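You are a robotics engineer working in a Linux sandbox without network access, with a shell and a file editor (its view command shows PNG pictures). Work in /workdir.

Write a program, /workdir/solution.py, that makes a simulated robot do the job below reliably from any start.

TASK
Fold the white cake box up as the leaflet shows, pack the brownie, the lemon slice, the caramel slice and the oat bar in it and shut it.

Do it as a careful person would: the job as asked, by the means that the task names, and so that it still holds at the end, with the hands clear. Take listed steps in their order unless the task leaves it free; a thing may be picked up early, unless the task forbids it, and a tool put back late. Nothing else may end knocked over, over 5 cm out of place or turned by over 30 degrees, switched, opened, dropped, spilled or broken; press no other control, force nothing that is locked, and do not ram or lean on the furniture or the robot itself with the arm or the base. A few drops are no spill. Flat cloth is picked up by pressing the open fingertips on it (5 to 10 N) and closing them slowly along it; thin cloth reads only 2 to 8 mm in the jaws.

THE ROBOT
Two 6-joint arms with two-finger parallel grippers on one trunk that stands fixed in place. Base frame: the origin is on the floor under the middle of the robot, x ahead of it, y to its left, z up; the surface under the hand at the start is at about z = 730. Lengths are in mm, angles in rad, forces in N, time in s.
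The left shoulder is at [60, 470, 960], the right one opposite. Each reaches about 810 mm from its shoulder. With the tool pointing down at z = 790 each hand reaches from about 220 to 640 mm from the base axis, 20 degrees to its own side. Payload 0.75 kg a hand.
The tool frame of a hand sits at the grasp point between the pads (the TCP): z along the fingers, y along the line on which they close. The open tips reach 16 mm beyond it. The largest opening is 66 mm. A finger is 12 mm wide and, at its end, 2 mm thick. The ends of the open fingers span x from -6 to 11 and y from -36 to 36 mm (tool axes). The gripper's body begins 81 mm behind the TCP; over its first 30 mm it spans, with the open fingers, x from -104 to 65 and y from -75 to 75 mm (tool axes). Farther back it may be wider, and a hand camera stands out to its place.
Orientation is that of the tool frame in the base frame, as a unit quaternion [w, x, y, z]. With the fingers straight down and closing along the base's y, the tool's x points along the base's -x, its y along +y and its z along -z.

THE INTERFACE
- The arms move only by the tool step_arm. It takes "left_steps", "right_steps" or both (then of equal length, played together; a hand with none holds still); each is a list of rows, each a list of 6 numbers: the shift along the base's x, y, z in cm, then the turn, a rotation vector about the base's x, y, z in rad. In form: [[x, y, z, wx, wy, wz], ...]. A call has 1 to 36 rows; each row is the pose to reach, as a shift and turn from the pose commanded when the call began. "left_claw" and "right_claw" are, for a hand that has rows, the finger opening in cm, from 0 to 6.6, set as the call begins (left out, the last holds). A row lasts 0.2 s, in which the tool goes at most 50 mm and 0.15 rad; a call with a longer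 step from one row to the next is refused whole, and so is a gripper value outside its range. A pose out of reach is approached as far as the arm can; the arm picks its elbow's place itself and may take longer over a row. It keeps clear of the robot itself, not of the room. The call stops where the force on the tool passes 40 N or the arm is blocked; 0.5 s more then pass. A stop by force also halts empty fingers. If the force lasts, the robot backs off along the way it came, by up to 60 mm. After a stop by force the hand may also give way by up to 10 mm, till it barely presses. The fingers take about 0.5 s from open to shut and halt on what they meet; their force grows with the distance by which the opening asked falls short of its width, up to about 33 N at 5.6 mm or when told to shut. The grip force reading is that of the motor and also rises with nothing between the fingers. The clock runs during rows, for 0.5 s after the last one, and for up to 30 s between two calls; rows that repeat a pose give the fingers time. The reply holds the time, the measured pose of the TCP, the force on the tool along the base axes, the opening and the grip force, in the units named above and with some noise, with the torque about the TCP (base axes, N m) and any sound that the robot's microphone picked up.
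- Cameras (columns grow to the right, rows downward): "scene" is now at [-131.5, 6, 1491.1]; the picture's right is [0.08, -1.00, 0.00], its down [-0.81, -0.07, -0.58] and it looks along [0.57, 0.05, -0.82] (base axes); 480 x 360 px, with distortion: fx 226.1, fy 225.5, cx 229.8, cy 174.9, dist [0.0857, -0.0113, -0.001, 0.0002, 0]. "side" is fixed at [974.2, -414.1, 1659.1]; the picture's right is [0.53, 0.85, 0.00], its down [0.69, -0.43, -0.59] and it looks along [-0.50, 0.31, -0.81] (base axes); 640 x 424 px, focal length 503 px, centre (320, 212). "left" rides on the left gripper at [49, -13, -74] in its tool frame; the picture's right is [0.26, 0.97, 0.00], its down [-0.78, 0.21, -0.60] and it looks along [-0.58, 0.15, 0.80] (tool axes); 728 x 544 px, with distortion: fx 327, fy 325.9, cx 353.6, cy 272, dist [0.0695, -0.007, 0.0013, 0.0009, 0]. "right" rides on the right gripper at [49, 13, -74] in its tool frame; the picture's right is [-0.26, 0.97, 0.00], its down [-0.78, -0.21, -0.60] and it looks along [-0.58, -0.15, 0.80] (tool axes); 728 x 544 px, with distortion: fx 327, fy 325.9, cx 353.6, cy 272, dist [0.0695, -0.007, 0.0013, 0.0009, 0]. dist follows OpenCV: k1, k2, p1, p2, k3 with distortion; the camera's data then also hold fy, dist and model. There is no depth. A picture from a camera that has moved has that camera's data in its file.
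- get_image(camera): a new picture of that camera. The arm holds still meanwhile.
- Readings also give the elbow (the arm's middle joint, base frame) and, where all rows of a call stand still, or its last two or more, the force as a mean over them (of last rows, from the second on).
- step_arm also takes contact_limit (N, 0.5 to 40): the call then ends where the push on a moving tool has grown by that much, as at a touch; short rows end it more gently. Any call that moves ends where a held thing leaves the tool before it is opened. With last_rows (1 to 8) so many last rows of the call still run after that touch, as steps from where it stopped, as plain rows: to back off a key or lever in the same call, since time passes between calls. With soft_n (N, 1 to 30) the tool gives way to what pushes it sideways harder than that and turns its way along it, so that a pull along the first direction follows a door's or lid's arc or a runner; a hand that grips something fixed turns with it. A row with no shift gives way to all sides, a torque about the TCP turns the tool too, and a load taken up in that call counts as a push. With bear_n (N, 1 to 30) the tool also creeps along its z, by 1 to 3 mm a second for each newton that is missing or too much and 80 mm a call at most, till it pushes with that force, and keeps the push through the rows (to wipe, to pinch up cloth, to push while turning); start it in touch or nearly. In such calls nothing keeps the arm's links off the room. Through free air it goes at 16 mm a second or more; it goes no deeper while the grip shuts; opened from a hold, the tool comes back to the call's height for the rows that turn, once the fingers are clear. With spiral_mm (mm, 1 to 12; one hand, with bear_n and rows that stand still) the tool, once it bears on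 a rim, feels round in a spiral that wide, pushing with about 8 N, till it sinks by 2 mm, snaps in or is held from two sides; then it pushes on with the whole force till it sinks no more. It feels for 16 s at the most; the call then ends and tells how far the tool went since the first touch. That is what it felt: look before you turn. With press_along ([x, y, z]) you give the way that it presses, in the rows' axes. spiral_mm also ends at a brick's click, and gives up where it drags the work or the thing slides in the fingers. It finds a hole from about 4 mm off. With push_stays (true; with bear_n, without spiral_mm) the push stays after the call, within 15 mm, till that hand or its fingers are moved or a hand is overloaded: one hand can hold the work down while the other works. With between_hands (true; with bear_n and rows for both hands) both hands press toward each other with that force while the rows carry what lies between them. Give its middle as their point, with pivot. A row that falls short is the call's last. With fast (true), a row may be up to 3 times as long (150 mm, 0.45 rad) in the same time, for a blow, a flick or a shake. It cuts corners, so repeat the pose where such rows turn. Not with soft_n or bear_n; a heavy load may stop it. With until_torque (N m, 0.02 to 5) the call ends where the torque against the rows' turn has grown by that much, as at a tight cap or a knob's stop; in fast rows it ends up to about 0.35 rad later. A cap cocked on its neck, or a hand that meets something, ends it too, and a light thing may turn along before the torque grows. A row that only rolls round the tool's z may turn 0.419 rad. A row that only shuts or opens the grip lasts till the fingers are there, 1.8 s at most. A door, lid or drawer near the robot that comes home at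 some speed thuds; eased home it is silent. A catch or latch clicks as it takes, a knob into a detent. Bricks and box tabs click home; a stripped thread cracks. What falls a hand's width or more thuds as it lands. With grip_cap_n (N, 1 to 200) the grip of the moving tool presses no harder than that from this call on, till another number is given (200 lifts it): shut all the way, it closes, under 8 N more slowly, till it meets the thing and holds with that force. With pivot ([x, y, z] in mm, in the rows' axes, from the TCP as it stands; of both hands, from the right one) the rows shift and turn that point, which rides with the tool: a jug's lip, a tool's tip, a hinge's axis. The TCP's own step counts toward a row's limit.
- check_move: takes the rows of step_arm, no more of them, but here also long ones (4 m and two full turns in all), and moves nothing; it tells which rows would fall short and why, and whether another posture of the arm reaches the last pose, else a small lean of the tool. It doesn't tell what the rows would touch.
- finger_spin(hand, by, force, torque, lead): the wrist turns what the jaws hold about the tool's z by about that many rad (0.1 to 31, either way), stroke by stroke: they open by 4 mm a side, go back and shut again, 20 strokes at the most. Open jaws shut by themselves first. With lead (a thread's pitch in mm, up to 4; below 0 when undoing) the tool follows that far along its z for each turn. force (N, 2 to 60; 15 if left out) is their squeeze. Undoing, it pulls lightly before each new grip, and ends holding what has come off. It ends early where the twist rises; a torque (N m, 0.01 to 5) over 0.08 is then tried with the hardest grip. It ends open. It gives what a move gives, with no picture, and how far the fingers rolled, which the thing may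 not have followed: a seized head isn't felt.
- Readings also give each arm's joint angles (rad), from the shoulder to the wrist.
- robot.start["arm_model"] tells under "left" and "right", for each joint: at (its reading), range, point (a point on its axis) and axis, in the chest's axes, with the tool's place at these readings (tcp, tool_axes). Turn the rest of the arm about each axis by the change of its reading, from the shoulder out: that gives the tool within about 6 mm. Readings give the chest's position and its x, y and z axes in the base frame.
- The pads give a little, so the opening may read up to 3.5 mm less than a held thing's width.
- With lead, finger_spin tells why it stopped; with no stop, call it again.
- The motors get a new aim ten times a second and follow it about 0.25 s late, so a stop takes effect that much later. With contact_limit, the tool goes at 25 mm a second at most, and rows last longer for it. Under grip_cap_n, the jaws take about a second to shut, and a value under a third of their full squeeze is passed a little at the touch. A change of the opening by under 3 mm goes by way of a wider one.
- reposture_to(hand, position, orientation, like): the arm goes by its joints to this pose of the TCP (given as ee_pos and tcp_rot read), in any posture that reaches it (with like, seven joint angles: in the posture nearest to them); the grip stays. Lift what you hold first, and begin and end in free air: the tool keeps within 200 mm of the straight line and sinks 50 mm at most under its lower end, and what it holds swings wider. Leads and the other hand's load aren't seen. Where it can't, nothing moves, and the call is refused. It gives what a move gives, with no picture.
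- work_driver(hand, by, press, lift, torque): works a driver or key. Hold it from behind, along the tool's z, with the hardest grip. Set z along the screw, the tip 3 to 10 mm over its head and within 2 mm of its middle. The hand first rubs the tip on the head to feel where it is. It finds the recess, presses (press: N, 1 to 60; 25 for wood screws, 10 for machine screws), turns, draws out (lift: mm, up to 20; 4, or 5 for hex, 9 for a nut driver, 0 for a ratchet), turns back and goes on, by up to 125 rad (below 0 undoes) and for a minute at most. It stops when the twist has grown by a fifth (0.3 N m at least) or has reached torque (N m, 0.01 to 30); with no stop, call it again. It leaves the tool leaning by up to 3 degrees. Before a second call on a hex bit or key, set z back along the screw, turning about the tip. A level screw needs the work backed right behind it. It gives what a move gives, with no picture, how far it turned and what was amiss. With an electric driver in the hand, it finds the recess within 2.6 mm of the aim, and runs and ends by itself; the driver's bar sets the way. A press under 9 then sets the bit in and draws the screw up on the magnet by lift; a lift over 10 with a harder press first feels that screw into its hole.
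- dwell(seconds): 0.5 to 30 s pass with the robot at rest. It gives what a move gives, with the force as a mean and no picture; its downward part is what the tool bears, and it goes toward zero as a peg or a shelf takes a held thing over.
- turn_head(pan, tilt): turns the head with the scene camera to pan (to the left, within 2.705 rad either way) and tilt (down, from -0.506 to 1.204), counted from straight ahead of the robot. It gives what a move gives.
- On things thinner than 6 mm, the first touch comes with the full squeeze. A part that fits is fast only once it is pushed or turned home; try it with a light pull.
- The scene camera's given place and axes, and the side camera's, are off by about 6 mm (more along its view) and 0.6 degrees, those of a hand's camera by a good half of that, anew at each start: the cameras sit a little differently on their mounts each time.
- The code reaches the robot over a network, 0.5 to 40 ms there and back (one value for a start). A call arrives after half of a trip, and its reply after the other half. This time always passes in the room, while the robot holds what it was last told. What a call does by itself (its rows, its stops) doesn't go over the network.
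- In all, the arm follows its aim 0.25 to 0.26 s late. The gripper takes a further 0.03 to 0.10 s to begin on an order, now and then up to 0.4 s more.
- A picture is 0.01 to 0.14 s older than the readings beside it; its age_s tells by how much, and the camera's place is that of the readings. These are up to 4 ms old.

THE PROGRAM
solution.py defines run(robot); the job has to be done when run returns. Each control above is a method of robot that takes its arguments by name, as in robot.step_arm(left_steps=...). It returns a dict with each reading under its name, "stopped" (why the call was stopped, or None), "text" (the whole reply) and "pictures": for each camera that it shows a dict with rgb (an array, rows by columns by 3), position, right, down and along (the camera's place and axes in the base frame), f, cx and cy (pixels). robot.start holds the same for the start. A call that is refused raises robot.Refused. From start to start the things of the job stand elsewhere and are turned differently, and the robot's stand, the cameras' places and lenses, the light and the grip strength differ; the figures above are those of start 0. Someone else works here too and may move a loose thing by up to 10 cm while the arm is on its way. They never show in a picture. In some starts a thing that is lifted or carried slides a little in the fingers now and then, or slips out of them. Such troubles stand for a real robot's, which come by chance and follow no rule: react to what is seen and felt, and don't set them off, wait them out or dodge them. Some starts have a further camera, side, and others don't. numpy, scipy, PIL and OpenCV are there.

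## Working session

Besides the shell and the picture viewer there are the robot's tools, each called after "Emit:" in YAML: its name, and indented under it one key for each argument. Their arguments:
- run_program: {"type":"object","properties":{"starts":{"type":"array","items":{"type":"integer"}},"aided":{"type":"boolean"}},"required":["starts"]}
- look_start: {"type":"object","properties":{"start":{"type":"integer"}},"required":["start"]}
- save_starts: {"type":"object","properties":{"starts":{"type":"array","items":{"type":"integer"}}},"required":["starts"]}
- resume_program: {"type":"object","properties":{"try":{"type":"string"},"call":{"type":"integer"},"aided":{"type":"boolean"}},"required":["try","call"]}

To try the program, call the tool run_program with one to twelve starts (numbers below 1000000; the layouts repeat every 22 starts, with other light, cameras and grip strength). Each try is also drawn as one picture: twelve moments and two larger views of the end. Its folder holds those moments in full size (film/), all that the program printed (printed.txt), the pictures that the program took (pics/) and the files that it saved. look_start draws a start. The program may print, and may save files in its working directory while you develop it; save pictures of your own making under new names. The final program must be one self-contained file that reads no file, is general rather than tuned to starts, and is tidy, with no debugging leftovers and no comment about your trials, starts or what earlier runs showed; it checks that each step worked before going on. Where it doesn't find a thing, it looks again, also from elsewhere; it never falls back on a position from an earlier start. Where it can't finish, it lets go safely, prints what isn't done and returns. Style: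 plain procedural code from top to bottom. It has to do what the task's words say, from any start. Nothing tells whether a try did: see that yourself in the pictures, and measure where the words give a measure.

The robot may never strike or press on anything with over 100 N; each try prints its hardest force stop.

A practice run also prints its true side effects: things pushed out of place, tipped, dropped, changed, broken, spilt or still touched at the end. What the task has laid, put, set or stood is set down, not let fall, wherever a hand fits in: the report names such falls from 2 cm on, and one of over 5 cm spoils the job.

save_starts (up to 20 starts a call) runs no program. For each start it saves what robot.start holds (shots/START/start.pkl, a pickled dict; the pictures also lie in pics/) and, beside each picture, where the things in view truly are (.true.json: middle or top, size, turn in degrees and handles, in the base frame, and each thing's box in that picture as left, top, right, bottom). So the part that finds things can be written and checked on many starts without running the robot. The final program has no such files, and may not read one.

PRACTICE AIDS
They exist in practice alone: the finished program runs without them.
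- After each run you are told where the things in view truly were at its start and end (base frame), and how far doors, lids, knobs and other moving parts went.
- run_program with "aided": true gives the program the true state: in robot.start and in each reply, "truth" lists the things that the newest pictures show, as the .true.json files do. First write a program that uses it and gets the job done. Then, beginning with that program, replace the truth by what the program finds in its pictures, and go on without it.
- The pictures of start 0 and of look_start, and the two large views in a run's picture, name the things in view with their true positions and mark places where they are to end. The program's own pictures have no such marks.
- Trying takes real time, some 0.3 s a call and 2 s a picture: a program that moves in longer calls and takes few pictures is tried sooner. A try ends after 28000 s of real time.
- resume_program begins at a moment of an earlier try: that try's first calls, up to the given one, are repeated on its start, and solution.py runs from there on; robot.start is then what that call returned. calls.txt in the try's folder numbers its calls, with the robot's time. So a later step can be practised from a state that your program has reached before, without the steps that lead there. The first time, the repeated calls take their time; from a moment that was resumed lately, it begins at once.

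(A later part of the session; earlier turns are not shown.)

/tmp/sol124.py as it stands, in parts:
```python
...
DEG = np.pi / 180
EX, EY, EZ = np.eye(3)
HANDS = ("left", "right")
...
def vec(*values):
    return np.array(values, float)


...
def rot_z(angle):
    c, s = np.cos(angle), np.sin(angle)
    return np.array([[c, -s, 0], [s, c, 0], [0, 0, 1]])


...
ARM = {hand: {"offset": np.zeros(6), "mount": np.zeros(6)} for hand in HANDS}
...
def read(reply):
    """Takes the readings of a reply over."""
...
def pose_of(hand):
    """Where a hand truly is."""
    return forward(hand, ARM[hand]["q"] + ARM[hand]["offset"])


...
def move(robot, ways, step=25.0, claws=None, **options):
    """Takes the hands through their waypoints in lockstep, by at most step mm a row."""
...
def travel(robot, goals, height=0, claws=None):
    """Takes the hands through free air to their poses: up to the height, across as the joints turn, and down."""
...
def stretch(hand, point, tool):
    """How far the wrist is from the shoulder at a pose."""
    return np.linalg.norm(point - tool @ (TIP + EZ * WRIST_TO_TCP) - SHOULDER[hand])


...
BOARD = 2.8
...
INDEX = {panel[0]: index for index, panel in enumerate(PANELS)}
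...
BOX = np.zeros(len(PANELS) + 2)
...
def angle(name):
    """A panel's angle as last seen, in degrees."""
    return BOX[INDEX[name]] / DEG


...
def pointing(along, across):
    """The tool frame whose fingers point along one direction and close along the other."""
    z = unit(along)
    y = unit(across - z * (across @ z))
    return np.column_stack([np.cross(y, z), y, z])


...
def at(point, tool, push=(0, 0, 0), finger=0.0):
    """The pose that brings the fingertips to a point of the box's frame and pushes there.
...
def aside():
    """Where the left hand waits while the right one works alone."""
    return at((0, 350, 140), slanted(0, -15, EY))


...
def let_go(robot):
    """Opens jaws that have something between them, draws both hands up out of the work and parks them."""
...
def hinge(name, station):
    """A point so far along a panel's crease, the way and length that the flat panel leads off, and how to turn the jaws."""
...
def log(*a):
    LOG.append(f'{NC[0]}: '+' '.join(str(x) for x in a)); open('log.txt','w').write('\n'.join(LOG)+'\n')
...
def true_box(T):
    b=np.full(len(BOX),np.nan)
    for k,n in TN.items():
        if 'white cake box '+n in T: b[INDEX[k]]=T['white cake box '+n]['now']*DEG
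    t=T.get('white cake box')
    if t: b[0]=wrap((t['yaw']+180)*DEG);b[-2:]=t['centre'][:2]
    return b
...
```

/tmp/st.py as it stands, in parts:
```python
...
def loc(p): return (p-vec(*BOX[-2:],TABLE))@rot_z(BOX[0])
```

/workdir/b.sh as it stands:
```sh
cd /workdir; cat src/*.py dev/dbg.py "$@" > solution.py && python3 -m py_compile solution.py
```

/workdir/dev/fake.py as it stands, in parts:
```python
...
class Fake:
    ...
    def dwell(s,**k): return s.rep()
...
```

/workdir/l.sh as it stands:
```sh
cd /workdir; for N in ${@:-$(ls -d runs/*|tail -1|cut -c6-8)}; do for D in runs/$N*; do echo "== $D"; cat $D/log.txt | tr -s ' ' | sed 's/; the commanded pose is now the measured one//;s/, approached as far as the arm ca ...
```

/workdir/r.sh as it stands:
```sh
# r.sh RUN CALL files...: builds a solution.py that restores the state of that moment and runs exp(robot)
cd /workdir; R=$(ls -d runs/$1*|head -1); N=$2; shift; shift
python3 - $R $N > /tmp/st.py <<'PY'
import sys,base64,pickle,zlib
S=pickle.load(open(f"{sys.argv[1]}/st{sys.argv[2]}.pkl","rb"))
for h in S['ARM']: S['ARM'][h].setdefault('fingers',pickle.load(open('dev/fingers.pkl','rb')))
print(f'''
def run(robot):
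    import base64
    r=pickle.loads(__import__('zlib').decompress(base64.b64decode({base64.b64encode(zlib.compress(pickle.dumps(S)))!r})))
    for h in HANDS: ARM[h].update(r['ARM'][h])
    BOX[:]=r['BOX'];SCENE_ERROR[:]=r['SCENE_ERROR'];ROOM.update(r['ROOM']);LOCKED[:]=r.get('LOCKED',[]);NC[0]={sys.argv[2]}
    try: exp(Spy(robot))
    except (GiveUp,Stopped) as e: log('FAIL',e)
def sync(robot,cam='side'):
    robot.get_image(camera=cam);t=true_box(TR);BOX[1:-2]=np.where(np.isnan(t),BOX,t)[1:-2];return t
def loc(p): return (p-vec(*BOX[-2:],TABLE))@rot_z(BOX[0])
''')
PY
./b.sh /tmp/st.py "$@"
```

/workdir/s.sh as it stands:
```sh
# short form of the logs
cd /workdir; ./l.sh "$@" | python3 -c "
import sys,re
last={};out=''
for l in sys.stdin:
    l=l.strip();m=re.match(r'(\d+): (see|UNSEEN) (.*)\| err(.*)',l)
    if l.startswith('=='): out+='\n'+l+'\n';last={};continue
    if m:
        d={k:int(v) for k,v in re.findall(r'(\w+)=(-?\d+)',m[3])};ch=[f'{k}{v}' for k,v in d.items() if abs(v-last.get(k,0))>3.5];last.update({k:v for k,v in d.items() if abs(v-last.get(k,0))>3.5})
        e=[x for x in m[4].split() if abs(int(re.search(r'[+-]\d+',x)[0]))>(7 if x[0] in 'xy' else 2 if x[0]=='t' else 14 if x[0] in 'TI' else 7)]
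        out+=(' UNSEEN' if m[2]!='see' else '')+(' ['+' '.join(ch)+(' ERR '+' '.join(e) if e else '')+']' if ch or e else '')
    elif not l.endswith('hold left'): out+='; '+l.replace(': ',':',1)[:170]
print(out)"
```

```bash
cd /workdir && cat src/h_run.py; ./s.sh 124
```

```text
# ---------------------------------------------------------------- shutting

def ray(fold):
    """The way that a panel of the lid's side leads when it has turned this far from lying flat."""
    return vec(0, -np.cos(fold * DEG), np.sin(fold * DEG))


def behind(back, lid, gap=0, down=0, onward=0, beyond=0, opening=66):
    """A pose of the right hand against the outside of the lid.

    From halfway on one fingertip pins the box at the lid's crease, and the other sets the lid's angle.
    """
    reach = np.interp(back + lid, (70, 135), (145, 73)) + beyond
    point = vec(0, -86.5, BOARD / 2) + 51.1 * ray(back) + reach * ray(back + lid) + (BOARD / 2 + gap) * ray(back + lid - 90)
    lean = np.interp(back + lid, (25, 60, 90, 150, 190), (45, 60, 60, 30, -10))
    return at(point - opening / 2 * ray(180 - lean), slanted(0, lean, EY), (0, onward, -down))


def before(y, z, lean, force=0):
    """A pose of the left hand at the middle of the box's front."""
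    return at((0, y, z), tool_frame(-90, lean, 90), -force * EY)


def tuck_flap(robot):
    """Bends the flap down by its edge with the left hand, then bears on its face and leads it in behind the front wall."""
    def on_flap(lid, flap, reach, lean, force, below=0):
        point = vec(0, -86.5, 52.5) + 163.7 * ray(90 + lid) + reach * ray(90 + lid + flap) + 3 * ray(lid + flap)
        return before(point[1], point[2] - below, lean, force)

    move(robot, {"left": [before(76, 54, 50), before(78, 60, 50), before(125, 70, 50), before(125, 90, 10)]}, 15)
    move(robot, {"left": [on_flap(60, 58, 46, 10, 0, 24), on_flap(60, 78, 44, 10, 2, 22), on_flap(60, 98, 43, 10, 3, 18),
                          on_flap(62, 104, 32, 12, 4), on_flap(70, 112, 32, 45, 6)],
                 "right": [behind(90, lid, 0, down, onward)
                           for lid, down, onward in ((60, 9, 2), (60, 12, 3), (60, 13, 4), (62, 14, 5), (70, 14, 5))]}, 4)
    move(robot, {"right": [behind(90, fold, 0, 14, 5) for fold in (76, 83)],
                 "left": [on_flap(76, 110, 25, 45, 6), on_flap(82, 101, 15, 45, 6)]}, 3)
    move(robot, {"left": [before(90, 63, 45), before(140, 66, 45)], "right": [behind(90, 84, 0, 14, 2)]}, 8)


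def lower_lid(robot):
    """Swings the lid over with the right hand, tucks its flap in and presses it home."""
    back, lid = angle("back"), min(angle("lid"), 55)
    hold_front(robot)
    travel(robot, {"right": behind(back, lid, 25, beyond=35, opening=0)}, headroom(), {"right": 0})
    move(robot, {"right": [behind(fold, lid, gap, opening=0) for fold, gap in np.linspace((back, 18), (90, 0), 12)]}, 15)
    move(robot, {"right": [behind(90, lid)] * 2}, 35, {"right": 66})
    move(robot, {"right": [behind(90, fold) for fold in np.linspace(lid, 60, 12)] + [behind(90, 60, 0, 9, 2)] * 2}, 8)
    tuck_flap(robot)
    move(robot, {"right": [behind(90, fold, 0, 15, 2) for fold in range(84, 93)]})
    robot.dwell(seconds=10)
    move(robot, {"right": [behind(90, 90), behind(90, 90, 80, beyond=-60), behind(90, 90, 150, beyond=-120)],
                 "left": [before(140, 120, 45)]}, 8)


def shut(robot):
    """Shuts the lid, and sees that it stays shut with the hands clear."""
    for _ in range(4):
        attempt(robot, lower_lid)
        robot.dwell(seconds=10)
        expect({"back": 90, "lid": 91, "flap": 89, "near back ear": 90, "far back ear": 90})
        look_round(robot, {"back": (20, 90), "lid": (0, 94), "flap": (10, 110)})
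        if angle("back") > 80 and angle("back") + angle("lid") > 174:
            return
    raise GiveUp("the lid is not shut")


def run(robot):
    steps = [(calibrate, "finding the blank"), (fold_walls, "the side walls"), (fold_ears, "the ears"),
             (fold_front, "the front wall"), (fold_lid, "the lid's wings and flap"), (fold_back, "the back wall"),
             (pack, "packing the cakes"), (shut, "shutting the lid")]
    read(robot.start)
    seat_cameras(robot.start)
    halted(HANDS)
    try:
        reset_arms(robot)
        while steps:
            if not any(attempt(robot, steps[0][0]) for _ in range(3)):
                raise GiveUp("the arms are stopped again and again")
            steps.pop(0)
        print("The box is folded, packed and shut.")
    except (GiveUp, robot.Refused) as trouble:
        print(f"Not finished: {trouble}. Not done: {', '.join(words for _, words in steps)}.")
        let_go(robot)

== runs/124_start221
; 2:calibrate; 49:fold_walls; 49:drag_blank [th6 Sn19 Ebn4 x390 y-143 ERR Sn+19]; 55:drag_blank [y-149 ERR Sn+17]; 62:drag_blank [th2 Ebn-1 x386 ERR Sn+22] [ ERR Sn+22]; 73:prise far wall [Sf4 ERR Sn+22]; 83:prise far wall [I4 Sf21 ERR Sn+22]; 93:sweep far wall [Sf88 Eff-11 Ebf-13 x378 y-153 ERR Sn+22]; 100:carry_box [x417 y-148 ERR Sn+22] [Sn1]; 111:prise near wall [Sn18]; 121:sweep near wall [Sn88 Efn-13 Ebn-13]; 128:fold_ears; 128:push_ear near right [Ebn88 x426 y-144]; 140:push_ear near left [Efn90]; 152:carry_box [x354 y-150]; 159:push_ear far right [Ebf85]; 171:push_ear far left [Eff88]; 183:fold_front; 184:prise inner [y-158]; 195:prise inner [y-167]; 205:carry_box [y-146]; 213:prise inner [y-154]; 224:prise inner [th6 y-163]; 235:prise inner [T4 I17 x359 y-169]; 245:carry_box [x354 y-150]; 252:crease_front [F25 I46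 Efn86]; 266:lock_front; 283:STOP stopped in row 3 (right hand): the force on the tool passed its limit at 40 N (the readings are from after the stop); the commanded pose is now the me UNSEEN [ ERR F-28 T-31 I-28 x+9 y+19] [F57 T50 I53 x344 y-167 ERR T+15 I-21]; 307:carry_box [F53 I61 x367 y-138]; 314:lock_front; 322:STOP stopped in row 1 (left hand): the held thing left the tool; 334:heard: click, click [th2 F88 T86 I94 Efn90]; 349:fold_lid; 351:carry_box [x407 y-56] [Ebn84]; 362:prise near wing [Wn21]; 372:sweep near wing [Wn93]; 380:prise far wing [Ebf81]; 390:prise far wing; 395:STOP stopped in row 10 (right hand): the held thing left the tool [Wf15]; 413:sweep far wing [Wf101]; 421:prise flap [Fl20]; 431:sweep flap [Fl61]; 437:fold_back; 437:carry_box [x382 y-45]; 444:raise_lid [B25 Ebn88 Ebf85 Wf89]; 457:pack; 463:move_cake brownie; 479:move_cake lemon slice; 495:move_cake caramel slice; 511:move_cake oat bar; 525:shut; 525:lower_lid [B92 L85 Fl71 Sn93 Ebf90 ERR Fl-17]; 550:The box is folded, packed and shut.
== runs/124_start224
; 2:calibrate; 51:fold_walls; 51:drag_blank [th5 x391 y-147]; 57:drag_blank [x387 ERR x+8] [ ERR x+8]; 68:prise far wall; 78:prise far wall; 83:STOP stopped in row 7 (right hand): the held thing left the tool; 101:prise far wall [th1 Sf7 y-152 ERR x+8]; 111:prise far wall [Sf23 x383]; 121:sweep far wall [Sf89 Eff5 x378 ERR Eff+15 x+9]; 128:carry_box [Ebf-10 x416 y-147 ERR x+8] [ ERR x+8]; 139:prise near wall [Sn17 ERR Eff+14]; 149:sweep near wall [Sn88 Efn-14 Ebn-14 ERR Eff+14 x+8]; 156:fold_ears; 156:push_ear near right [Ebn86 x421]; 168:push_ear near left [Efn89 x425]; 180:carry_box [Eff-2 x355 y-151]; 187:push_ear far right [Eff-8 Ebf86 ERR x+8]; 199:push_ear far left [Eff89 x360 ERR x+8]; 211:fold_front; 212:prise inner [I4 y-157]; 223:prise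 inner [y-164]; 233:carry_box [x353 y-150]; 241:prise inner [th5 I9 y-159]; 252:prise inner [I17 x357 y-163]; 262:crease_front [F25 I44]; 276:carry_box [x367 y-138]; 283:lock_front; 297:heard: click, click [F88 T86 I94]; 305:fold_lid; 307:carry_box [th0 x407 y-56 ERR x+8] [ ERR x+8]; 318:prise near wing [Wn22]; 328:sweep near wing [Wn97 ERR x+8] [ ERR x+8]; 336:prise far wing; 346:prise far wing [Wf9]; 356:prise far wing [Wf27 ERR x+8]; 366:sweep far wing [Ebf82 Wf101 y-60]; 374:prise flap [Fl19]; 384:sweep flap [Fl61]; 390:fold_back; 390:carry_box [x382 y-44]; 397:raise_lid [B26 Wn91 Ebf86 Wf89]; 410:pack; 416:move_cake brownie; 432:move_cake lemon slice; 448:move_cake caramel slice; 462:cake err brownie [ 11.5 -4.1 -78.6] 100; 464:move_cake oat bar; 473:STOP stopped in row 10 (left hand): the held thing left the tool; 485:MISSED oat bar [419.0, 143.0, 747.0] 10 110; 489:move_cake oat bar; 503:shut; 503:lower_lid [B90 L88 Fl69 Sn92 Ebn90 Ebf90 ERR Fl-18]; 528:The box is folded, packed and shut.
== runs/124_start225
; 2:calibrate; 48:fold_walls; 48:drag_blank [th-6 x381 y-143]; 54:drag_blank [y-149]; 65:prise far wall; 75:prise far wall [B4 Sf20]; 85:sweep far wall [Sf90 Eff-17 Ebf-17 y-153]; 92:carry_box [th0 B0 x415 y-147]; 103:prise near wall [Sn18]; 113:sweep near wall [Sn88 Efn-12 Ebn-12]; 120:fold_ears; 120:push_ear near right [Ebn89 x425]; 132:push_ear near left [Efn90]; 144:carry_box [th4 x354 y-151]; 151:push_ear far right [Ebf86]; 163:push_ear far left [Eff89]; 175:fold_front; 176:prise inner [I6 y-159]; 187:prise inner [T4 I10 x360 y-164]; 197:carry_box [x352 y-152]; 204:crease_front [F26 I42 Efn86]; 218:carry_box [x364 y-137]; 225:lock_front; 238:heard: click, click [F88 T86 I94 Efn90]; 248:fold_lid; 250:carry_box [th0 x406 y-55] [Ebn85]; 261:prise near wing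 [Wn20]; 271:sweep near wing [Wn93 x410]; 279:prise far wing [Wf9 ERR Wf+8]; 289:prise far wing [Wf16]; 299:sweep far wing [th-5 Sf86 Wf89 y-64 ERR Wf+9]; 305:sweep far wing [Wf103 x406]; 313:prise flap [Fl20 Sf90 y-60]; 323:sweep flap [Fl61]; 329:fold_back; 329:carry_box [th0 x381 y-48]; 336:raise_lid [B25 Ebn89 Wn89 Wf90]; 349:pack; 355:move_cake brownie; 372:move_cake lemon slice; 388:move_cake caramel slice; 390:MISSED caramel slice [395.0, 299.0, 745.0] 0 14; 394:move_cake caramel slice; 401:STOP stopped in row 6 (left hand): the held thing left the tool; 419:move_cake oat bar; 433:shut; 433:lower_lid [B91 L87 Fl70 Sn92 Sf94 Ebf90 ERR Fl-17]; 458:The box is folded, packed and shut.
== runs/124_start229
; 2:calibrate; 50:fold_walls; 50:drag_blank UNSEEN [x380 y-150 ERR th-12 x-19] [th12 x400]; 67:drag_blank [th8 x390]; 73:drag_blank [y-146]; 80:drag_blank [th4 x386]; 91:prise far wall [y-150]; 101:prise far wall; 106:STOP stopped in row 5 (right hand): the held thing left the tool [x382]; 124:prise far wall [B4]; 134:prise far wall [y-154]; 144:prise far wall [th0]; 154:prise far wall [x377]; 164:prise far wall [Sf19]; 174:sweep far wall [Sf89 Eff-13 Ebf-11]; 181:carry_box [B0 x418 y-147]; 192:prise near wall [Sn18]; 202:sweep near wall [Sn88 Efn-14 Ebn-14]; 209:fold_ears; 209:push_ear near right [Efn-10 Ebn90 x426]; 221:push_ear near left [Efn88 x430]; 233:carry_box [x354]; 240:push_ear far right [Ebf88 y-152]; 252:push_ear far left [Eff91 x358]; 264:fold_front; 265:prise inner [th4 I4 y-156]; 276:prise inner [I11 x362 y-164]; 286:carry_box [x352 y-148]; 294:prise inner [T4 I16 y-155]; 304:crease_front [F25 I44]; 318:carry_box [x366 y-138]; 325:lock_front; 338:heard: click, click [F87 T86 I94 x362]; 348:fold_lid; 350:carry_box [th0 x408 y-53]; 361:prise near wing [Wn17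]; 371:sweep near wing [Wn89 x413]; 377:sweep near wing [Wn101] [y-49]; 385:prise far wing; 395:prise far wing [Wf9]; 405:prise far wing [Wf30]; 415:sweep far wing [Wf102] [y-53]; 423:prise flap [Fl19]; 433:sweep flap [L4 Fl61]; 439:fold_back; 439:carry_box [x381 y-45]; 446:raise_lid [B26 L-1 Wn90 Wf89]; 459:pack [Ebn86]; 465:move_cake oat bar; 467:cake err oat bar [-2.8 9.6 0.6] 14; 469:cake err oat bar [-2.8 9.3 0.6] 5; 481:move_cake caramel slice; 497:move_cake lemon slice; 513:move_cake brownie [Fl65]; 527:shut; 527:lower_lid [B91 L86 Fl70 Sn93 Ebn90 ERR Fl-17]; 552:The box is folded, packed and shut.
== runs/124_start252
; 2:calibrate; 48:fold_walls; 48:drag_blank [th6 Ebn-4 x388 y-150]; 54:drag_blank; 65:prise far wall [x382]; 75:prise far wall [th1 Sf10]; 85:prise far wall [Sf25 x378]; 95:sweep far wall [Sf85 Eff-14 x371 ERR Ebf+12 x-8]; 101:sweep far wall [Sf96 Eff-40 Ebf-40]; 108:carry_box [Sf90 x414] [Ebn2]; 119:prise near wall [Sn19]; 129:sweep near wall [Sn87 Efn-12 Ebn-12 x418]; 136:fold_ears; 136:push_ear near right [Ebn89 x422]; 148:push_ear near left [Efn88 x427]; 160:carry_box [x352]; 167:push_ear far right [Ebf87 ERR Eff-20]; 179:push_ear far left [Eff89]; 191:fold_front; 192:prise inner [th5 I7 y-158]; 203:prise inner [T6 Efn84 x356 y-163]; 213:crease_front [F25 I43]; 227:carry_box [x364 y-140]; 234:lock_front; 247:heard: click, click [F88 T86 I94 Efn90 ERR x-8]; 258:fold_lid; 260:carry_box [th0 x406 y-55 ERR x-8] [Wn4]; 271:prise near wing [Wn21]; 281:sweep near wing [Wn93 x410] [L4 Wf4]; 289:prise far wing [L0 Ebf83]; 299:prise far wing; 309:prise far wing [Wf8]; 319:prise far wing [Wf16]; 329:sweep far wing [Wf103]; 337:prise flap [Fl19]; 347:sweep flap [Fl62]; 353:fold_back; 353:carry_box [x380 y-49 ERR x-8]; 360:raise_lid [B24 Wf90]; 373:pack [Ebf87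]; 379:move_cake oat bar; 395:move_cake caramel slice [Fl66]; 411:move_cake lemon slice [Ebn85]; 427:cake err brownie [-9.4 3.3 3.3] 110; 427:move_cake brownie [y-45]; 441:shut; 441:lower_lid [B92 L85 Fl70 Sn92 Ebn90 ERR L-9 Fl-16]; 466:The box is folded, packed and shut.
== runs/124_start258
; 2:calibrate; 48:fold_walls; 48:drag_blank [th-4 x377 y-145]; 54:drag_blank; 65:prise far wall [y-149]; 75:prise far wall; 85:prise far wall [x371]; 95:prise far wall [th-8]; 105:drag_blank [th-3 I4 x379]; 116:prise far wall; 126:prise far wall [Sf4 x374]; 136:prise far wall [th-7 Sf20]; 146:drag_blank [th-1 x379]; 157:sweep far wall [Sf86 Eff-13 Ebf-12 x371 ERR x-8]; 164:carry_box [x414] [Sf90]; 175:prise near wall [Sn19 ERR y-8]; 185:sweep near wall [Sn87 Efn-12 Ebn-12]; 192:fold_ears; 192:push_ear near right [Ebn86 x418]; 204:push_ear near left [Efn91]; 216:carry_box [th3 x352]; 223:push_ear far right [Eff-9 Ebf86 x348 y-153]; 235:push_ear far left [Eff89]; 247:fold_front; 248:prise inner [y-161]; 259:prise inner [y-170]; 269:carry_box [y-150]; 277:prise inner [x352 y-159]; 288:prise inner [y-170]; 298:carry_box [y-152]; 306:prise inner [y-162]; 317:prise inner [T4 I18 y-168]; 327:carry_box [y-151]; 334:crease_front [F24 I42 Efn87]; 348:lock_front; 361:heard: click, click [F89 T86 I94]; 372:fold_lid; 374:carry_box [x404 y-55]; 385:prise near wing [Wn19]; 395:sweep near wing [Wn95]; 403:prise far wing [th-1]; 413:prise far wing [Wf6]; 423:prise far wing [Wf26 y-60]; 433:sweep far wing [Wf102]; 441:prise flap [Fl19]; 451:sweep flap [Fl62]; 457:fold_back; 457:carry_box [x379 y-46]; 464:raise_lid [B24 Wn90 Wf90]; 477:pack; 483:cake err brownie [-1.2 -9.6 0.6] 110; 483:move_cake brownie; 485:cake err brownie [-1.5 -9.6 0.3] 14; 487:cake err brownie [-1.5 -9.9 -0.5] 5; 499:move_cake lemon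 slice [Sn91]; 515:move_cake caramel slice; 531:move_cake oat bar; 545:shut; 545:lower_lid [B92 L86 Fl71 Ebn90 Ebf90 ERR Fl-16]; 570:The box is folded, packed and shut.
```

```bash
cd /workdir && grep -n "^BOARD" src/*.py; cat > dev/e4.py <<'EOF'
def prise2(robot,name,station,pin=6,cap0=14,cap=8,inw=1,fs=1,top=40,rate=2):
    def pose(lean, opening, force=0, height=0, inward=0, leverage=1):
        point, tool, push = at(crease + (BOARD + height) * EZ - pin * out, pointing(out * np.tan(lean * DEG) - EZ, across),
                               -force * EZ - inward * out, -(out @ across) * opening / 2)
        return point, tool, push * vec(1, 1, 1, leverage, leverage, leverage)
    crease, out, length, across = hinge(name, station)
    span = length * np.cos(angle(name) * DEG) + pin-1
    level, wide = -2.6 / span / DEG, min(span + 9,66)
    force = fs*np.interp(stretch("right", *pose(0, span)[:2]), (270, 420), (17, 22))
    travel(robot, {"right": pose(level, wide, 0, 8)}, 60, {"right": wide})
    move(robot, {"right": [pose(level, wide), pose(level, wide, 10, leverage=0), pose(level, wide, force, leverage=0.4)]}, 3)
    move(robot, {"right": [pose(level, span, force, 0, inw, 0.4)] * 3}, 4, {"right": span - 14}, grip_cap_n=cap0)
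    o=rot_z(BOX[0])@out;s='w%.1f'%ARM['right']['width']
    move(robot, {"right": [pose(lean, span, force, 0, inw) for lean in (0, 3)]}, 8)
    for a in range(4,top,6):
        move(robot, {"right": [pose(lean, span, np.interp(lean, (20, 40), (force, 10)), 0, inw)
                           for lean in np.arange(a, a+6, rate)+rate]}, 8, grip_cap_n=cap)
        s+=' |%d w%.1f g%.0f H%.0f'%(a+6,ARM['right']['width'],ARM['right']['grip'],ARM['right']['force']@o)
        if ARM['right']['width']<span-12: break
    e=a+6
    robot.get_image(camera='right');A=true_box(TR)[INDEX[name]]/DEG
    robot.dwell(seconds=2)
    move(robot, {"right": [pose(e, span, 0, 4)]}, claws={"right": span + 2})
    move(robot, {"right": [pose(e, 66, 0, 6), pose(level, 66, 0, 30)]}, 30, {"right": 66}, grip_cap_n=200)
    robot.get_image(camera='right');tb=true_box(TR)
    log(name,'span%.0f'%span,s,'A%.0f -> %.1f'%(A,tb[INDEX[name]]/DEG),(tb-T0[0])[-2:])
    if tb[0]==tb[0]:
        BOX[[0,-2,-1]]+=(tb-T0[0])[[0,-2,-1]];T0[0]=tb
T0=[0]
def exp(robot):
    robot.get_image(camera='right');T0[0]=true_box(TR)
    for n,s in (('far wall',-70),('far wing',-235),('inner',-15)):
        if n=='inner': travel(robot,{'left':aside()},80)
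        prise2(robot,n,s,**K)
        if any(ARM[h]['unsure'] for h in HANDS): let_go(robot)
EOF
echo "K=dict()" > /tmp/k.py; ./r.sh 124_start258 65 dev/e4.py /tmp/k.py
```

```text
src/b_see.py:92:BOARD = 2.8
```

Emit:
resume_program:
  try: "124_start258"
  call: 65
  aided: true

```text
start 258: the program ran to its end; ended at 224 s after 27 calls; force stops 0; side effects: bake box front is still touched; bake box roll is still touched; picture: runs/131_start258/film.png
truly, at the start (base frame, mm): white cake box middle [351.0, -55.0, 731.0], turned 166.0 degrees; brownie middle [683.0, 221.0, 746.0], turned 96.0 degrees; white cake box inside top [351.0, -57.0, 733.0], turned 166.0 degrees; lemon slice middle [611.0, 210.0, 744.0], turned 91.0 degrees; caramel slice middle [540.0, 204.0, 745.0], turned 89.0 degrees; oat bar middle [467.0, 206.0, 745.0], turned 95.0 degrees; white cake box back wall middle [324.0, -164.0, 731.0], turned to -0.0 degrees (shut 90.0, open 0.0); white cake box inner wall middle [393.0, 110.0, 731.0], turned to -0.0 degrees (shut 90.0, open 0.0); white cake box wall top middle [386.0, 82.0, 731.0], turned to -0.0 degrees (shut 90.0, open 0.0); white cake box right front ear middle [256.0, 85.0, 731.0], turned to -0.0 degrees (shut 90.0, open 0.0); white cake box left back ear middle [448.0, -194.0, 731.0], turned to 0.0 degrees (shut 90.0, open 0.0); white cake box left side middle [475.0, -86.0, 731.0], turned to 0.0 degrees (shut 90.0, open 0.0); white cake box right back ear middle [201.0, -132.0, 731.0], turned to 0.0 degrees (shut 90.0, open 0.0); white cake box front wall middle [379.0, 54.0, 731.0], turned to -0.0 degrees (shut 90.0, open 0.0); white cake box right side middle [228.0, -24.0, 731.0], turned to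 0.0 degrees (shut 90.0, open 0.0); chimney biscuit middle [468.0, 428.0, 766.0], turned -90.0 degrees
truly, at the end (base frame, mm): white cake box middle [386.0, -144.0, 732.0], turned 179.0 degrees; brownie middle [683.0, 221.0, 746.0], turned 96.0 degrees; white cake box inside top [386.0, -146.0, 733.0], turned 179.0 degrees; lemon slice middle [611.0, 210.0, 744.0], turned 91.0 degrees; caramel slice middle [540.0, 204.0, 745.0], turned 89.0 degrees; oat bar middle [467.0, 206.0, 745.0], turned 95.0 degrees; white cake box inner wall middle [390.0, 25.0, 732.0], turned to -0.0 degrees (shut 90.0, open 0.0); white cake box wall top middle [389.0, -3.0, 731.0], turned to 0.8 degrees (shut 90.0, open 0.0); white cake box front wall middle [388.0, -32.0, 731.0], turned to -0.1 degrees (shut 90.0, open 0.0); white cake box right front ear middle [261.0, -29.0, 732.0], turned to 0.1 degrees (shut 90.0, open 0.0); white cake box left front ear middle [515.0, -35.0, 732.0], turned to 0.0 degrees (shut 90.0, open 0.0); white cake box right side middle [259.0, -142.0, 732.0], turned to 0.1 degrees (shut 90.0, open 0.0); white cake box left side middle [513.0, -147.0, 732.0], turned to 0.1 degrees (shut 90.0, open 0.0); small steel tray middle [575.0, 211.0, 735.0], turned 93.0 degrees; chimney biscuit middle [468.0, 428.0, 766.0], turned -90.0 degrees; forked tree biscuit middle [516.0, 428.0, 776.0], turned -90.0 degrees
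truly, parts that move: white cake box back wall turns from 90 (shut) to 0 (open) degrees: -0 at the start, -0.1 to 0.1 on the way, -0 at the end; white cake box inner wall turns from 90 (shut) to 0 (open) degrees: -0 at the start, -0 to -0 on the way, -0 at the end; white cake box wall top turns from 90 (shut) to 0 (open) degrees: -0 at the start, -0 to 0.8 on the way, 0.8 at the end; white cake box right front ear turns from 90 (shut) to 0 (open) degrees: -0 at the start, -0 to 0.1 on the way, 0.1 at the end; white cake box left back ear turns from 90 (shut) to 0 (open) degrees: 0 at the start, 0 to 0.1 on the way, 0.1 at the end; white cake box left side turns from 90 (shut) to 0 (open) degrees: 0 at the start, 0 to 14.7 on the way, 0.1 at the end; white cake box right back ear turns from 90 (shut) to 0 (open) degrees: 0 at the start, 0 to 0 on the way, 0 at the end; white cake box front wall turns from 90 (shut) to 0 (open) degrees: -0 at the start, -0.1 to -0 on the way, -0.1 at the end
```

```bash
cd /workdir && ./l.sh
```

```text
== runs/131_start258
77: far wall span56 w59.6 |10 w59.4 g5 H9 |16 w42.3 g0 H1 A0 -> 0.1 [0. 0.]
89: far wing span48 w48.7 |10 w48.1 g6 H12 |16 w36.9 g0 H9 |22 w33.7 g0 H4 A2 -> 1.9 [0. 0.]
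92: right hand out of reach: row 5 (row 5: joint 2 at its end (1 is at the shoulder); short by 9.0 mm and 0.017 rad)
92: FAIL out of reach
```

```bash
cd /workdir && cat > dev/e5.py <<'EOF'
def prise2(robot,name,station,pin=4,cap0=12,inw=1,fs=1,top=26,rate=2):
    def pose(lean, opening, force=0, height=0, inward=0, leverage=1):
        point, tool, push = at(crease + (BOARD + height) * EZ - pin * out, pointing(out * np.tan(lean * DEG) - EZ, across),
                               -force * EZ - inward * out, -(out @ across) * opening / 2)
        return point, tool, push * vec(1, 1, 1, leverage, leverage, leverage)
    def show(tag):
        A=ARM['right'];p,R=pose_of('right');tw=A['torque']+np.cross(R[:,2]*0.2,A['force'])
        pp=loc(p-R[:,1]*(out@across)*A['width']/2)-crease;ax=np.cross(out,EZ);axw=np.cross(o,EZ)
        robot.get_image(camera='right');ang=true_box(TR)[INDEX[name]]/DEG;y=R[:,1]*(out@across)
        log(tag,'w%.1f g%.0f Fz%.0f H%.0f Hw%.1f Sw%.1f Tz%.2f pin o%.1f s%.1f z%.1f lean%.1f yaw%.1f roll%.1f A%.1f'%(A['width'],A['grip'],A['force'][2],A['force']@o,tw@axw/0.216,tw@o/0.216,tw[2],pp@out,pp@ax,pp[2],y[2]/DEG,y@axw/DEG,R[:,2]@axw/DEG,ang))
    crease, out, length, across = hinge(name, station);o=rot_z(BOX[0])@out
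    span = length * np.cos(angle(name) * DEG) + pin-1
    level, wide = -2.6 / span / DEG, min(span + 9,66)
    force = fs*np.interp(stretch("right", *pose(0, span)[:2]), (270, 420), (17, 22))
    travel(robot, {"right": pose(level, wide, 0, 8)}, 60, {"right": wide});show(name)
    move(robot, {"right": [pose(level, wide), pose(level, wide, 10, leverage=0), pose(level, wide, force, leverage=0.4)]}, 3);show('down')
    move(robot, {"right": [pose(level, span, force, 0, inw, 0.4)] * 3}, 4, {"right": span - 14}, grip_cap_n=cap0);show('shut')
    for lean in range(0,top,rate):
        move(robot, {"right": [pose(lean, span, np.interp(lean, (20, 40), (force, 10)), 0, inw)]}, 8);show(lean)
        if ARM['right']['width']<span-12: break
    move(robot, {"right": [pose(lean, span, 0, 4)]}, claws={"right": span + 2})
    move(robot, {"right": [pose(lean, 66, 0, 6), pose(level, 66, 0, 30)]}, 30, {"right": 66}, grip_cap_n=200)
def exp(robot):
    for n,s in (('far wall',-70),('far wing',-235),('near wing',-235)):
        prise2(robot,n,s,**K)
        if any(ARM[h]['unsure'] for h in HANDS): let_go(robot)
EOF
echo "K=dict(rate=3)" > /tmp/k.py; ./r.sh 124_start258 65 dev/e5.py /tmp/k.py
```

```text
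(no output)
```

Emit:
resume_program:
  try: "124_start258"
  call: 65
  aided: true

```text
start 258: the program ran to its end; ended at 213 s after 35 calls; force stops 0; side effects: bake box front is still touched; picture: runs/132_start258/film.png
truly, at the start (base frame, mm): white cake box middle [351.0, -55.0, 731.0], turned 166.0 degrees; brownie middle [683.0, 221.0, 746.0], turned 96.0 degrees; white cake box inside top [351.0, -57.0, 733.0], turned 166.0 degrees; lemon slice middle [611.0, 210.0, 744.0], turned 91.0 degrees; caramel slice middle [540.0, 204.0, 745.0], turned 89.0 degrees; oat bar middle [467.0, 206.0, 745.0], turned 95.0 degrees; white cake box back wall middle [324.0, -164.0, 731.0], turned to -0.0 degrees (shut 90.0, open 0.0); white cake box inner wall middle [393.0, 110.0, 731.0], turned to -0.0 degrees (shut 90.0, open 0.0); white cake box wall top middle [386.0, 82.0, 731.0], turned to -0.0 degrees (shut 90.0, open 0.0); white cake box right front ear middle [256.0, 85.0, 731.0], turned to -0.0 degrees (shut 90.0, open 0.0); white cake box left back ear middle [448.0, -194.0, 731.0], turned to 0.0 degrees (shut 90.0, open 0.0); white cake box left side middle [475.0, -86.0, 731.0], turned to 0.0 degrees (shut 90.0, open 0.0); white cake box right back ear middle [201.0, -132.0, 731.0], turned to 0.0 degrees (shut 90.0, open 0.0); white cake box front wall middle [379.0, 54.0, 731.0], turned to -0.0 degrees (shut 90.0, open 0.0); white cake box right side middle [228.0, -24.0, 731.0], turned to 0.0 degrees (shut 90.0, open 0.0); chimney biscuit middle [468.0, 428.0, 766.0], turned -90.0 degrees
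truly, at the end (base frame, mm): white cake box middle [386.0, -145.0, 732.0], turned 178.0 degrees; brownie middle [683.0, 221.0, 746.0], turned 96.0 degrees; white cake box inside top [386.0, -147.0, 733.0], turned 178.0 degrees; lemon slice middle [611.0, 210.0, 744.0], turned 91.0 degrees; caramel slice middle [540.0, 204.0, 745.0], turned 89.0 degrees; oat bar middle [467.0, 206.0, 745.0], turned 95.0 degrees; white cake box front wall middle [389.0, -33.0, 731.0], turned to 0.0 degrees (shut 90.0, open 0.0); white cake box wall top middle [389.0, -4.0, 731.0], turned to 0.5 degrees (shut 90.0, open 0.0); white cake box right lid wing middle [263.0, -365.0, 732.0], turned to 0.2 degrees (shut 90.0, open 0.0); white cake box inner wall middle [390.0, 24.0, 732.0], turned to -0.0 degrees (shut 90.0, open 0.0); white cake box right front ear middle [262.0, -29.0, 732.0], turned to 0.1 degrees (shut 90.0, open 0.0); white cake box right back ear middle [256.0, -254.0, 732.0], turned to 0.0 degrees (shut 90.0, open 0.0); white cake box lid middle [380.0, -364.0, 732.0], turned to 0.1 degrees (shut 90.0, open 0.0); white cake box left front ear middle [516.0, -36.0, 732.0], turned to 0.1 degrees (shut 90.0, open 0.0); white cake box lid flap middle [377.0, -467.0, 732.0], turned to 0.4 degrees (shut 90.0, open 0.0); white cake box right side middle [259.0, -142.0, 732.0], turned to 0.1 degrees (shut 90.0, open 0.0)
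truly, parts that move: white cake box back wall turns from 90 (shut) to 0 (open) degrees: -0 at the start, -0.1 to 0.1 on the way, -0.1 at the end; white cake box inner wall turns from 90 (shut) to 0 (open) degrees: -0 at the start, -0 to -0 on the way, -0 at the end; white cake box wall top turns from 90 (shut) to 0 (open) degrees: -0 at the start, -0 to 0.5 on the way, 0.5 at the end; white cake box right front ear turns from 90 (shut) to 0 (open) degrees: -0 at the start, -0 to 0.1 on the way, 0.1 at the end; white cake box left back ear turns from 90 (shut) to 0 (open) degrees: 0 at the start, 0 to 0.1 on the way, 0.1 at the end; white cake box left side turns from 90 (shut) to 0 (open) degrees: 0 at the start, 0 to 12.9 on the way, 0.1 at the end; white cake box right back ear turns from 90 (shut) to 0 (open) degrees: 0 at the start, 0 to 0 on the way, 0 at the end; white cake box front wall turns from 90 (shut) to 0 (open) degrees: -0 at the start, -0.1 to -0 on the way, 0 at the end
```

```bash
cd /workdir && ./l.sh
```

```text
== runs/132_start258
67: far wall w63.1 g0 Fz2 H-0 Hw-0.6 Sw0.2 Tz-0.05 pin o-4.6 s0.7 z10.2 lean-2.9 yaw0.0 roll0.3 A0.0
69: down w62.2 g0 Fz26 H-4 Hw-1.9 Sw-2.9 Tz-0.16 pin o-5.2 s1.3 z2.3 lean-3.2 yaw0.0 roll0.3 A0.0
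71: shut w55.6 g10 Fz14 H12 Hw8.1 Sw4.5 Tz0.16 pin o-2.8 s1.2 z2.3 lean-2.3 yaw0.2 roll-0.3 A0.3
73: 0 w55.6 g10 Fz14 H11 Hw7.9 Sw3.7 Tz0.03 pin o-2.9 s1.0 z2.0 lean0.4 yaw0.3 roll-0.4 A3.5
75: 3 w55.3 g10 Fz14 H10 Hw7.5 Sw3.9 Tz-0.00 pin o-3.0 s1.5 z2.3 lean2.9 yaw0.3 roll-0.3 A6.2
77: 6 w55.4 g10 Fz14 H11 Hw9.0 Sw4.4 Tz0.30 pin o-3.1 s1.5 z2.3 lean6.0 yaw0.3 roll-0.5 A9.6
79: 9 w55.2 g10 Fz15 H9 Hw8.2 Sw1.7 Tz0.16 pin o-3.2 s1.6 z2.3 lean9.0 yaw0.4 roll-0.2 A12.9
81: 12 w40.0 g0 Fz17 H2 Hw3.3 Sw-0.3 Tz0.03 pin o-3.0 s2.0 z2.3 lean11.2 yaw0.3 roll0.4 A0.1
85: far wing w54.7 g0 Fz2 H-0 Hw-0.6 Sw0.4 Tz-0.03 pin o-3.9 s1.8 z9.3 lean-3.1 yaw-0.0 roll-0.0 A0.2
87: down w54.8 g0 Fz26 H-6 Hw-5.2 Sw-3.8 Tz-0.04 pin o-2.7 s0.5 z2.9 lean-3.2 yaw0.2 roll-0.1 A0.2
89: shut w45.3 g10 Fz13 H11 Hw8.3 Sw1.4 Tz-0.00 pin o-1.9 s0.4 z2.7 lean-2.6 yaw0.2 roll-0.2 A0.3
91: 0 w45.2 g10 Fz13 H9 Hw6.9 Sw1.8 Tz-0.01 pin o-1.9 s0.6 z2.9 lean0.7 yaw0.3 roll-0.2 A3.9
93: 3 w45.0 g10 Fz11 H13 Hw10.0 Sw1.5 Tz0.09 pin o-1.8 s0.6 z2.8 lean3.4 yaw0.4 roll-0.1 A6.7
95: 6 w45.1 g9 Fz12 H11 Hw8.9 Sw0.2 Tz0.07 pin o-2.7 s1.0 z3.0 lean6.5 yaw0.4 roll-0.2 A10.0
97: 9 w34.1 g0 Fz16 H5 Hw5.0 Sw0.5 Tz0.01 pin o-2.5 s1.1 z2.9 lean8.4 yaw0.3 roll0.2 A0.1
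100: right hand out of reach: row 14 (row 14: the arm would meet the robot's body; short by 19.0 mm and 0.0 rad)
100: FAIL out of reach
```

```bash
cd /workdir && cat > /tmp/k.py <<'EOF'
def exp(robot):
    prise2(robot,'flap',0,rate=3)
    prise2(robot,'near wall',-40,rate=3)
EOF
./r.sh 124_start258 65 dev/e5.py /tmp/k.py
```

```text
(no output)
```

Emit:
resume_program:
  try: "124_start258"
  call: 65
  aided: true

```text
start 258: the program ran to its end; ended at 204 s after 21 calls; force stops 0; side effects: bake box front is still touched; picture: runs/133_start258/film.png
truly, at the start (base frame, mm): white cake box middle [351.0, -55.0, 731.0], turned 166.0 degrees; brownie middle [683.0, 221.0, 746.0], turned 96.0 degrees; white cake box inside top [351.0, -57.0, 733.0], turned 166.0 degrees; lemon slice middle [611.0, 210.0, 744.0], turned 91.0 degrees; caramel slice middle [540.0, 204.0, 745.0], turned 89.0 degrees; oat bar middle [467.0, 206.0, 745.0], turned 95.0 degrees; white cake box back wall middle [324.0, -164.0, 731.0], turned to -0.0 degrees (shut 90.0, open 0.0); white cake box inner wall middle [393.0, 110.0, 731.0], turned to -0.0 degrees (shut 90.0, open 0.0); white cake box wall top middle [386.0, 82.0, 731.0], turned to -0.0 degrees (shut 90.0, open 0.0); white cake box right front ear middle [256.0, 85.0, 731.0], turned to -0.0 degrees (shut 90.0, open 0.0); white cake box left back ear middle [448.0, -194.0, 731.0], turned to 0.0 degrees (shut 90.0, open 0.0); white cake box left side middle [475.0, -86.0, 731.0], turned to 0.0 degrees (shut 90.0, open 0.0); white cake box right back ear middle [201.0, -132.0, 731.0], turned to 0.0 degrees (shut 90.0, open 0.0); white cake box front wall middle [379.0, 54.0, 731.0], turned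 to -0.0 degrees (shut 90.0, open 0.0); white cake box right side middle [228.0, -24.0, 731.0], turned to 0.0 degrees (shut 90.0, open 0.0); chimney biscuit middle [468.0, 428.0, 766.0], turned -90.0 degrees
truly, at the end (base frame, mm): white cake box middle [386.0, -145.0, 732.0], turned 179.0 degrees; brownie middle [683.0, 221.0, 746.0], turned 96.0 degrees; white cake box inside top [386.0, -147.0, 733.0], turned 179.0 degrees; lemon slice middle [611.0, 210.0, 744.0], turned 91.0 degrees; caramel slice middle [540.0, 204.0, 745.0], turned 89.0 degrees; oat bar middle [467.0, 206.0, 745.0], turned 95.0 degrees; white cake box front wall middle [389.0, -33.0, 731.0], turned to 0.0 degrees (shut 90.0, open 0.0); white cake box wall top middle [389.0, -4.0, 731.0], turned to 0.5 degrees (shut 90.0, open 0.0); white cake box right side middle [259.0, -142.0, 732.0], turned to 0.1 degrees (shut 90.0, open 0.0); white cake box inner wall middle [390.0, 25.0, 732.0], turned to -0.0 degrees (shut 90.0, open 0.0); white cake box right back ear middle [257.0, -254.0, 732.0], turned to 0.0 degrees (shut 90.0, open 0.0); white cake box right front ear middle [262.0, -30.0, 732.0], turned to 0.1 degrees (shut 90.0, open 0.0); white cake box left front ear middle [516.0, -35.0, 732.0], turned to 0.1 degrees (shut 90.0, open 0.0); white cake box back wall middle [384.0, -257.0, 732.0], turned to -0.1 degrees (shut 90.0, open 0.0); white cake box left side middle [514.0, -147.0, 732.0], turned to 0.0 degrees (shut 90.0, open 0.0); white cake box right lid wing middle [265.0, -365.0, 732.0], turned to 0.2 degrees (shut 90.0, open 0.0)
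truly, parts that move: white cake box back wall turns from 90 (shut) to 0 (open) degrees: -0 at the start, -0.1 to -0 on the way, -0.1 at the end; white cake box inner wall turns from 90 (shut) to 0 (open) degrees: -0 at the start, -0 to -0 on the way, -0 at the end; white cake box wall top turns from 90 (shut) to 0 (open) degrees: -0 at the start, -0 to 0.5 on the way, 0.5 at the end; white cake box right front ear turns from 90 (shut) to 0 (open) degrees: -0 at the start, -0 to 0.1 on the way, 0.1 at the end; white cake box left back ear turns from 90 (shut) to 0 (open) degrees: 0 at the start, 0 to 0 on the way, 0 at the end; white cake box left side turns from 90 (shut) to 0 (open) degrees: 0 at the start, 0 to 0 on the way, 0 at the end; white cake box right back ear turns from 90 (shut) to 0 (open) degrees: 0 at the start, 0 to 0 on the way, 0 at the end; white cake box front wall turns from 90 (shut) to 0 (open) degrees: -0 at the start, -0 to 0.1 on the way, 0 at the end
```

```bash
cd /workdir && ./l.sh
```

```text
== runs/133_start258
67: flap w55.1 g0 Fz3 H-1 Hw-1.1 Sw0.8 Tz-0.05 pin o-4.1 s1.8 z9.0 lean-3.1 yaw-0.2 roll0.2 A0.4
69: down w54.8 g0 Fz26 H-0 Hw1.7 Sw-6.8 Tz-0.17 pin o-3.5 s0.3 z3.3 lean-3.2 yaw-0.3 roll0.1 A0.4
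71: shut w47.0 g8 Fz23 H7 Hw7.0 Sw0.9 Tz0.21 pin o2.6 s-0.4 z2.7 lean-2.9 yaw0.1 roll0.1 A0.1
73: 0 w39.7 g10 Fz11 H4 Hw3.0 Sw6.2 Tz-0.03 pin o2.7 s-0.4 z2.7 lean0.1 yaw0.7 roll-0.4 A0.2
75: 3 w39.5 g10 Fz24 H4 Hw3.0 Sw-4.0 Tz-0.07 pin o3.0 s-0.3 z3.1 lean3.1 yaw0.7 roll-0.1 A2.9
77: 6 w39.5 g10 Fz26 H4 Hw3.3 Sw-4.7 Tz-0.09 pin o3.0 s-0.4 z3.2 lean6.1 yaw0.7 roll0.2 A5.7
79: 9 w39.5 g10 Fz24 H6 Hw6.3 Sw-3.1 Tz0.05 pin o2.8 s-0.4 z3.2 lean8.7 yaw0.7 roll0.1 A8.4
81: 12 w39.1 g10 Fz23 H5 Hw6.7 Sw-2.9 Tz-0.00 pin o3.0 s-0.4 z3.3 lean11.8 yaw0.8 roll0.0 A11.4
83: 15 w31.9 g0 Fz19 H3 Hw6.2 Sw-1.2 Tz-0.10 pin o3.1 s-0.3 z3.2 lean14.7 yaw0.4 roll0.0 A0.2
86: right hand out of reach: row 24 (row 24: the arm would meet the robot's body; short by 17.0 mm and 0.0 rad)
86: FAIL out of reach
```

```bash
cd /workdir && python3 - <<'EOF'
s=open('dev/e5.py').read()
s=s.replace("top=26,rate=2)","top=26,rate=2,dl=0,gap=9,sh=1)").replace("-2.6 / span / DEG, min(span + 9,66)","-2.6 / span / DEG+dl, min(span + gap,66)")
s=s.replace("[pose(level, span, force, 0, inw, 0.4)] * 3","[pose(level, span, force, 0, inw, 0.4)] * 6")
open('dev/e5.py','w').write(s)
EOF
cat > /tmp/k.py <<'EOF'
def exp(robot):
    prise2(robot,'far wall',-70,rate=5,dl=-1.5,pin=6)
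    prise2(robot,'far wing',-235,rate=5,inw=-5,pin=6)
EOF
./r.sh 124_start258 65 dev/e5.py /tmp/k.py
```

```text
(no output)
```

Emit:
resume_program:
  try: "124_start258"
  call: 65
  aided: true

```text
start 258: the program ran to its end; ended at 210 s after 34 calls; force stops 0; side effects: bake box front is still touched; picture: runs/134_start258/film.png
truly, at the start (base frame, mm): white cake box middle [351.0, -55.0, 731.0], turned 166.0 degrees; brownie middle [683.0, 221.0, 746.0], turned 96.0 degrees; white cake box inside top [351.0, -57.0, 733.0], turned 166.0 degrees; lemon slice middle [611.0, 210.0, 744.0], turned 91.0 degrees; caramel slice middle [540.0, 204.0, 745.0], turned 89.0 degrees; oat bar middle [467.0, 206.0, 745.0], turned 95.0 degrees; white cake box back wall middle [324.0, -164.0, 731.0], turned to -0.0 degrees (shut 90.0, open 0.0); white cake box inner wall middle [393.0, 110.0, 731.0], turned to -0.0 degrees (shut 90.0, open 0.0); white cake box wall top middle [386.0, 82.0, 731.0], turned to -0.0 degrees (shut 90.0, open 0.0); white cake box right front ear middle [256.0, 85.0, 731.0], turned to -0.0 degrees (shut 90.0, open 0.0); white cake box left back ear middle [448.0, -194.0, 731.0], turned to 0.0 degrees (shut 90.0, open 0.0); white cake box left side middle [475.0, -86.0, 731.0], turned to 0.0 degrees (shut 90.0, open 0.0); white cake box right back ear middle [201.0, -132.0, 731.0], turned to 0.0 degrees (shut 90.0, open 0.0); white cake box front wall middle [379.0, 54.0, 731.0], turned to -0.0 degrees (shut 90.0, open 0.0); white cake box right side middle [228.0, -24.0, 731.0], turned to 0.0 degrees (shut 90.0, open 0.0); chimney biscuit middle [468.0, 428.0, 766.0], turned -90.0 degrees
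truly, at the end (base frame, mm): white cake box middle [385.0, -145.0, 732.0], turned 178.0 degrees; brownie middle [683.0, 221.0, 746.0], turned 96.0 degrees; white cake box inside top [385.0, -147.0, 733.0], turned 178.0 degrees; lemon slice middle [611.0, 210.0, 744.0], turned 91.0 degrees; caramel slice middle [540.0, 204.0, 745.0], turned 89.0 degrees; oat bar middle [467.0, 206.0, 745.0], turned 95.0 degrees; white cake box front wall middle [389.0, -33.0, 731.0], turned to -0.0 degrees (shut 90.0, open 0.0); white cake box wall top middle [389.0, -4.0, 731.0], turned to 0.5 degrees (shut 90.0, open 0.0); white cake box left lid wing middle [496.0, -371.0, 732.0], turned to 0.6 degrees (shut 90.0, open 0.0); white cake box inner wall middle [390.0, 24.0, 732.0], turned to -0.0 degrees (shut 90.0, open 0.0); white cake box left back ear middle [509.0, -261.0, 733.0], turned to 0.0 degrees (shut 90.0, open 0.0); white cake box right front ear middle [262.0, -29.0, 732.0], turned to 0.1 degrees (shut 90.0, open 0.0); white cake box left front ear middle [515.0, -37.0, 733.0], turned to 0.0 degrees (shut 90.0, open 0.0); white cake box lid middle [379.0, -365.0, 732.0], turned to 0.1 degrees (shut 90.0, open 0.0); white cake box right side middle [258.0, -142.0, 732.0], turned to 0.1 degrees (shut 90.0, open 0.0); white cake box lid flap middle [376.0, -467.0, 732.0], turned to 0.5 degrees (shut 90.0, open 0.0)
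truly, parts that move: white cake box back wall turns from 90 (shut) to 0 (open) degrees: -0 at the start, -0.1 to 0.1 on the way, -0.1 at the end; white cake box inner wall turns from 90 (shut) to 0 (open) degrees: -0 at the start, -0 to -0 on the way, -0 at the end; white cake box wall top turns from 90 (shut) to 0 (open) degrees: -0 at the start, -0 to 0.5 on the way, 0.5 at the end; white cake box right front ear turns from 90 (shut) to 0 (open) degrees: -0 at the start, -0 to 0.1 on the way, 0.1 at the end; white cake box left back ear turns from 90 (shut) to 0 (open) degrees: 0 at the start, 0 to 0 on the way, 0 at the end; white cake box left side turns from 90 (shut) to 0 (open) degrees: 0 at the start, 0 to 19.3 on the way, 3.6 at the end; white cake box right back ear turns from 90 (shut) to 0 (open) degrees: 0 at the start, 0 to 0 on the way, 0 at the end; white cake box front wall turns from 90 (shut) to 0 (open) degrees: -0 at the start, -0.1 to -0 on the way, -0 at the end
```

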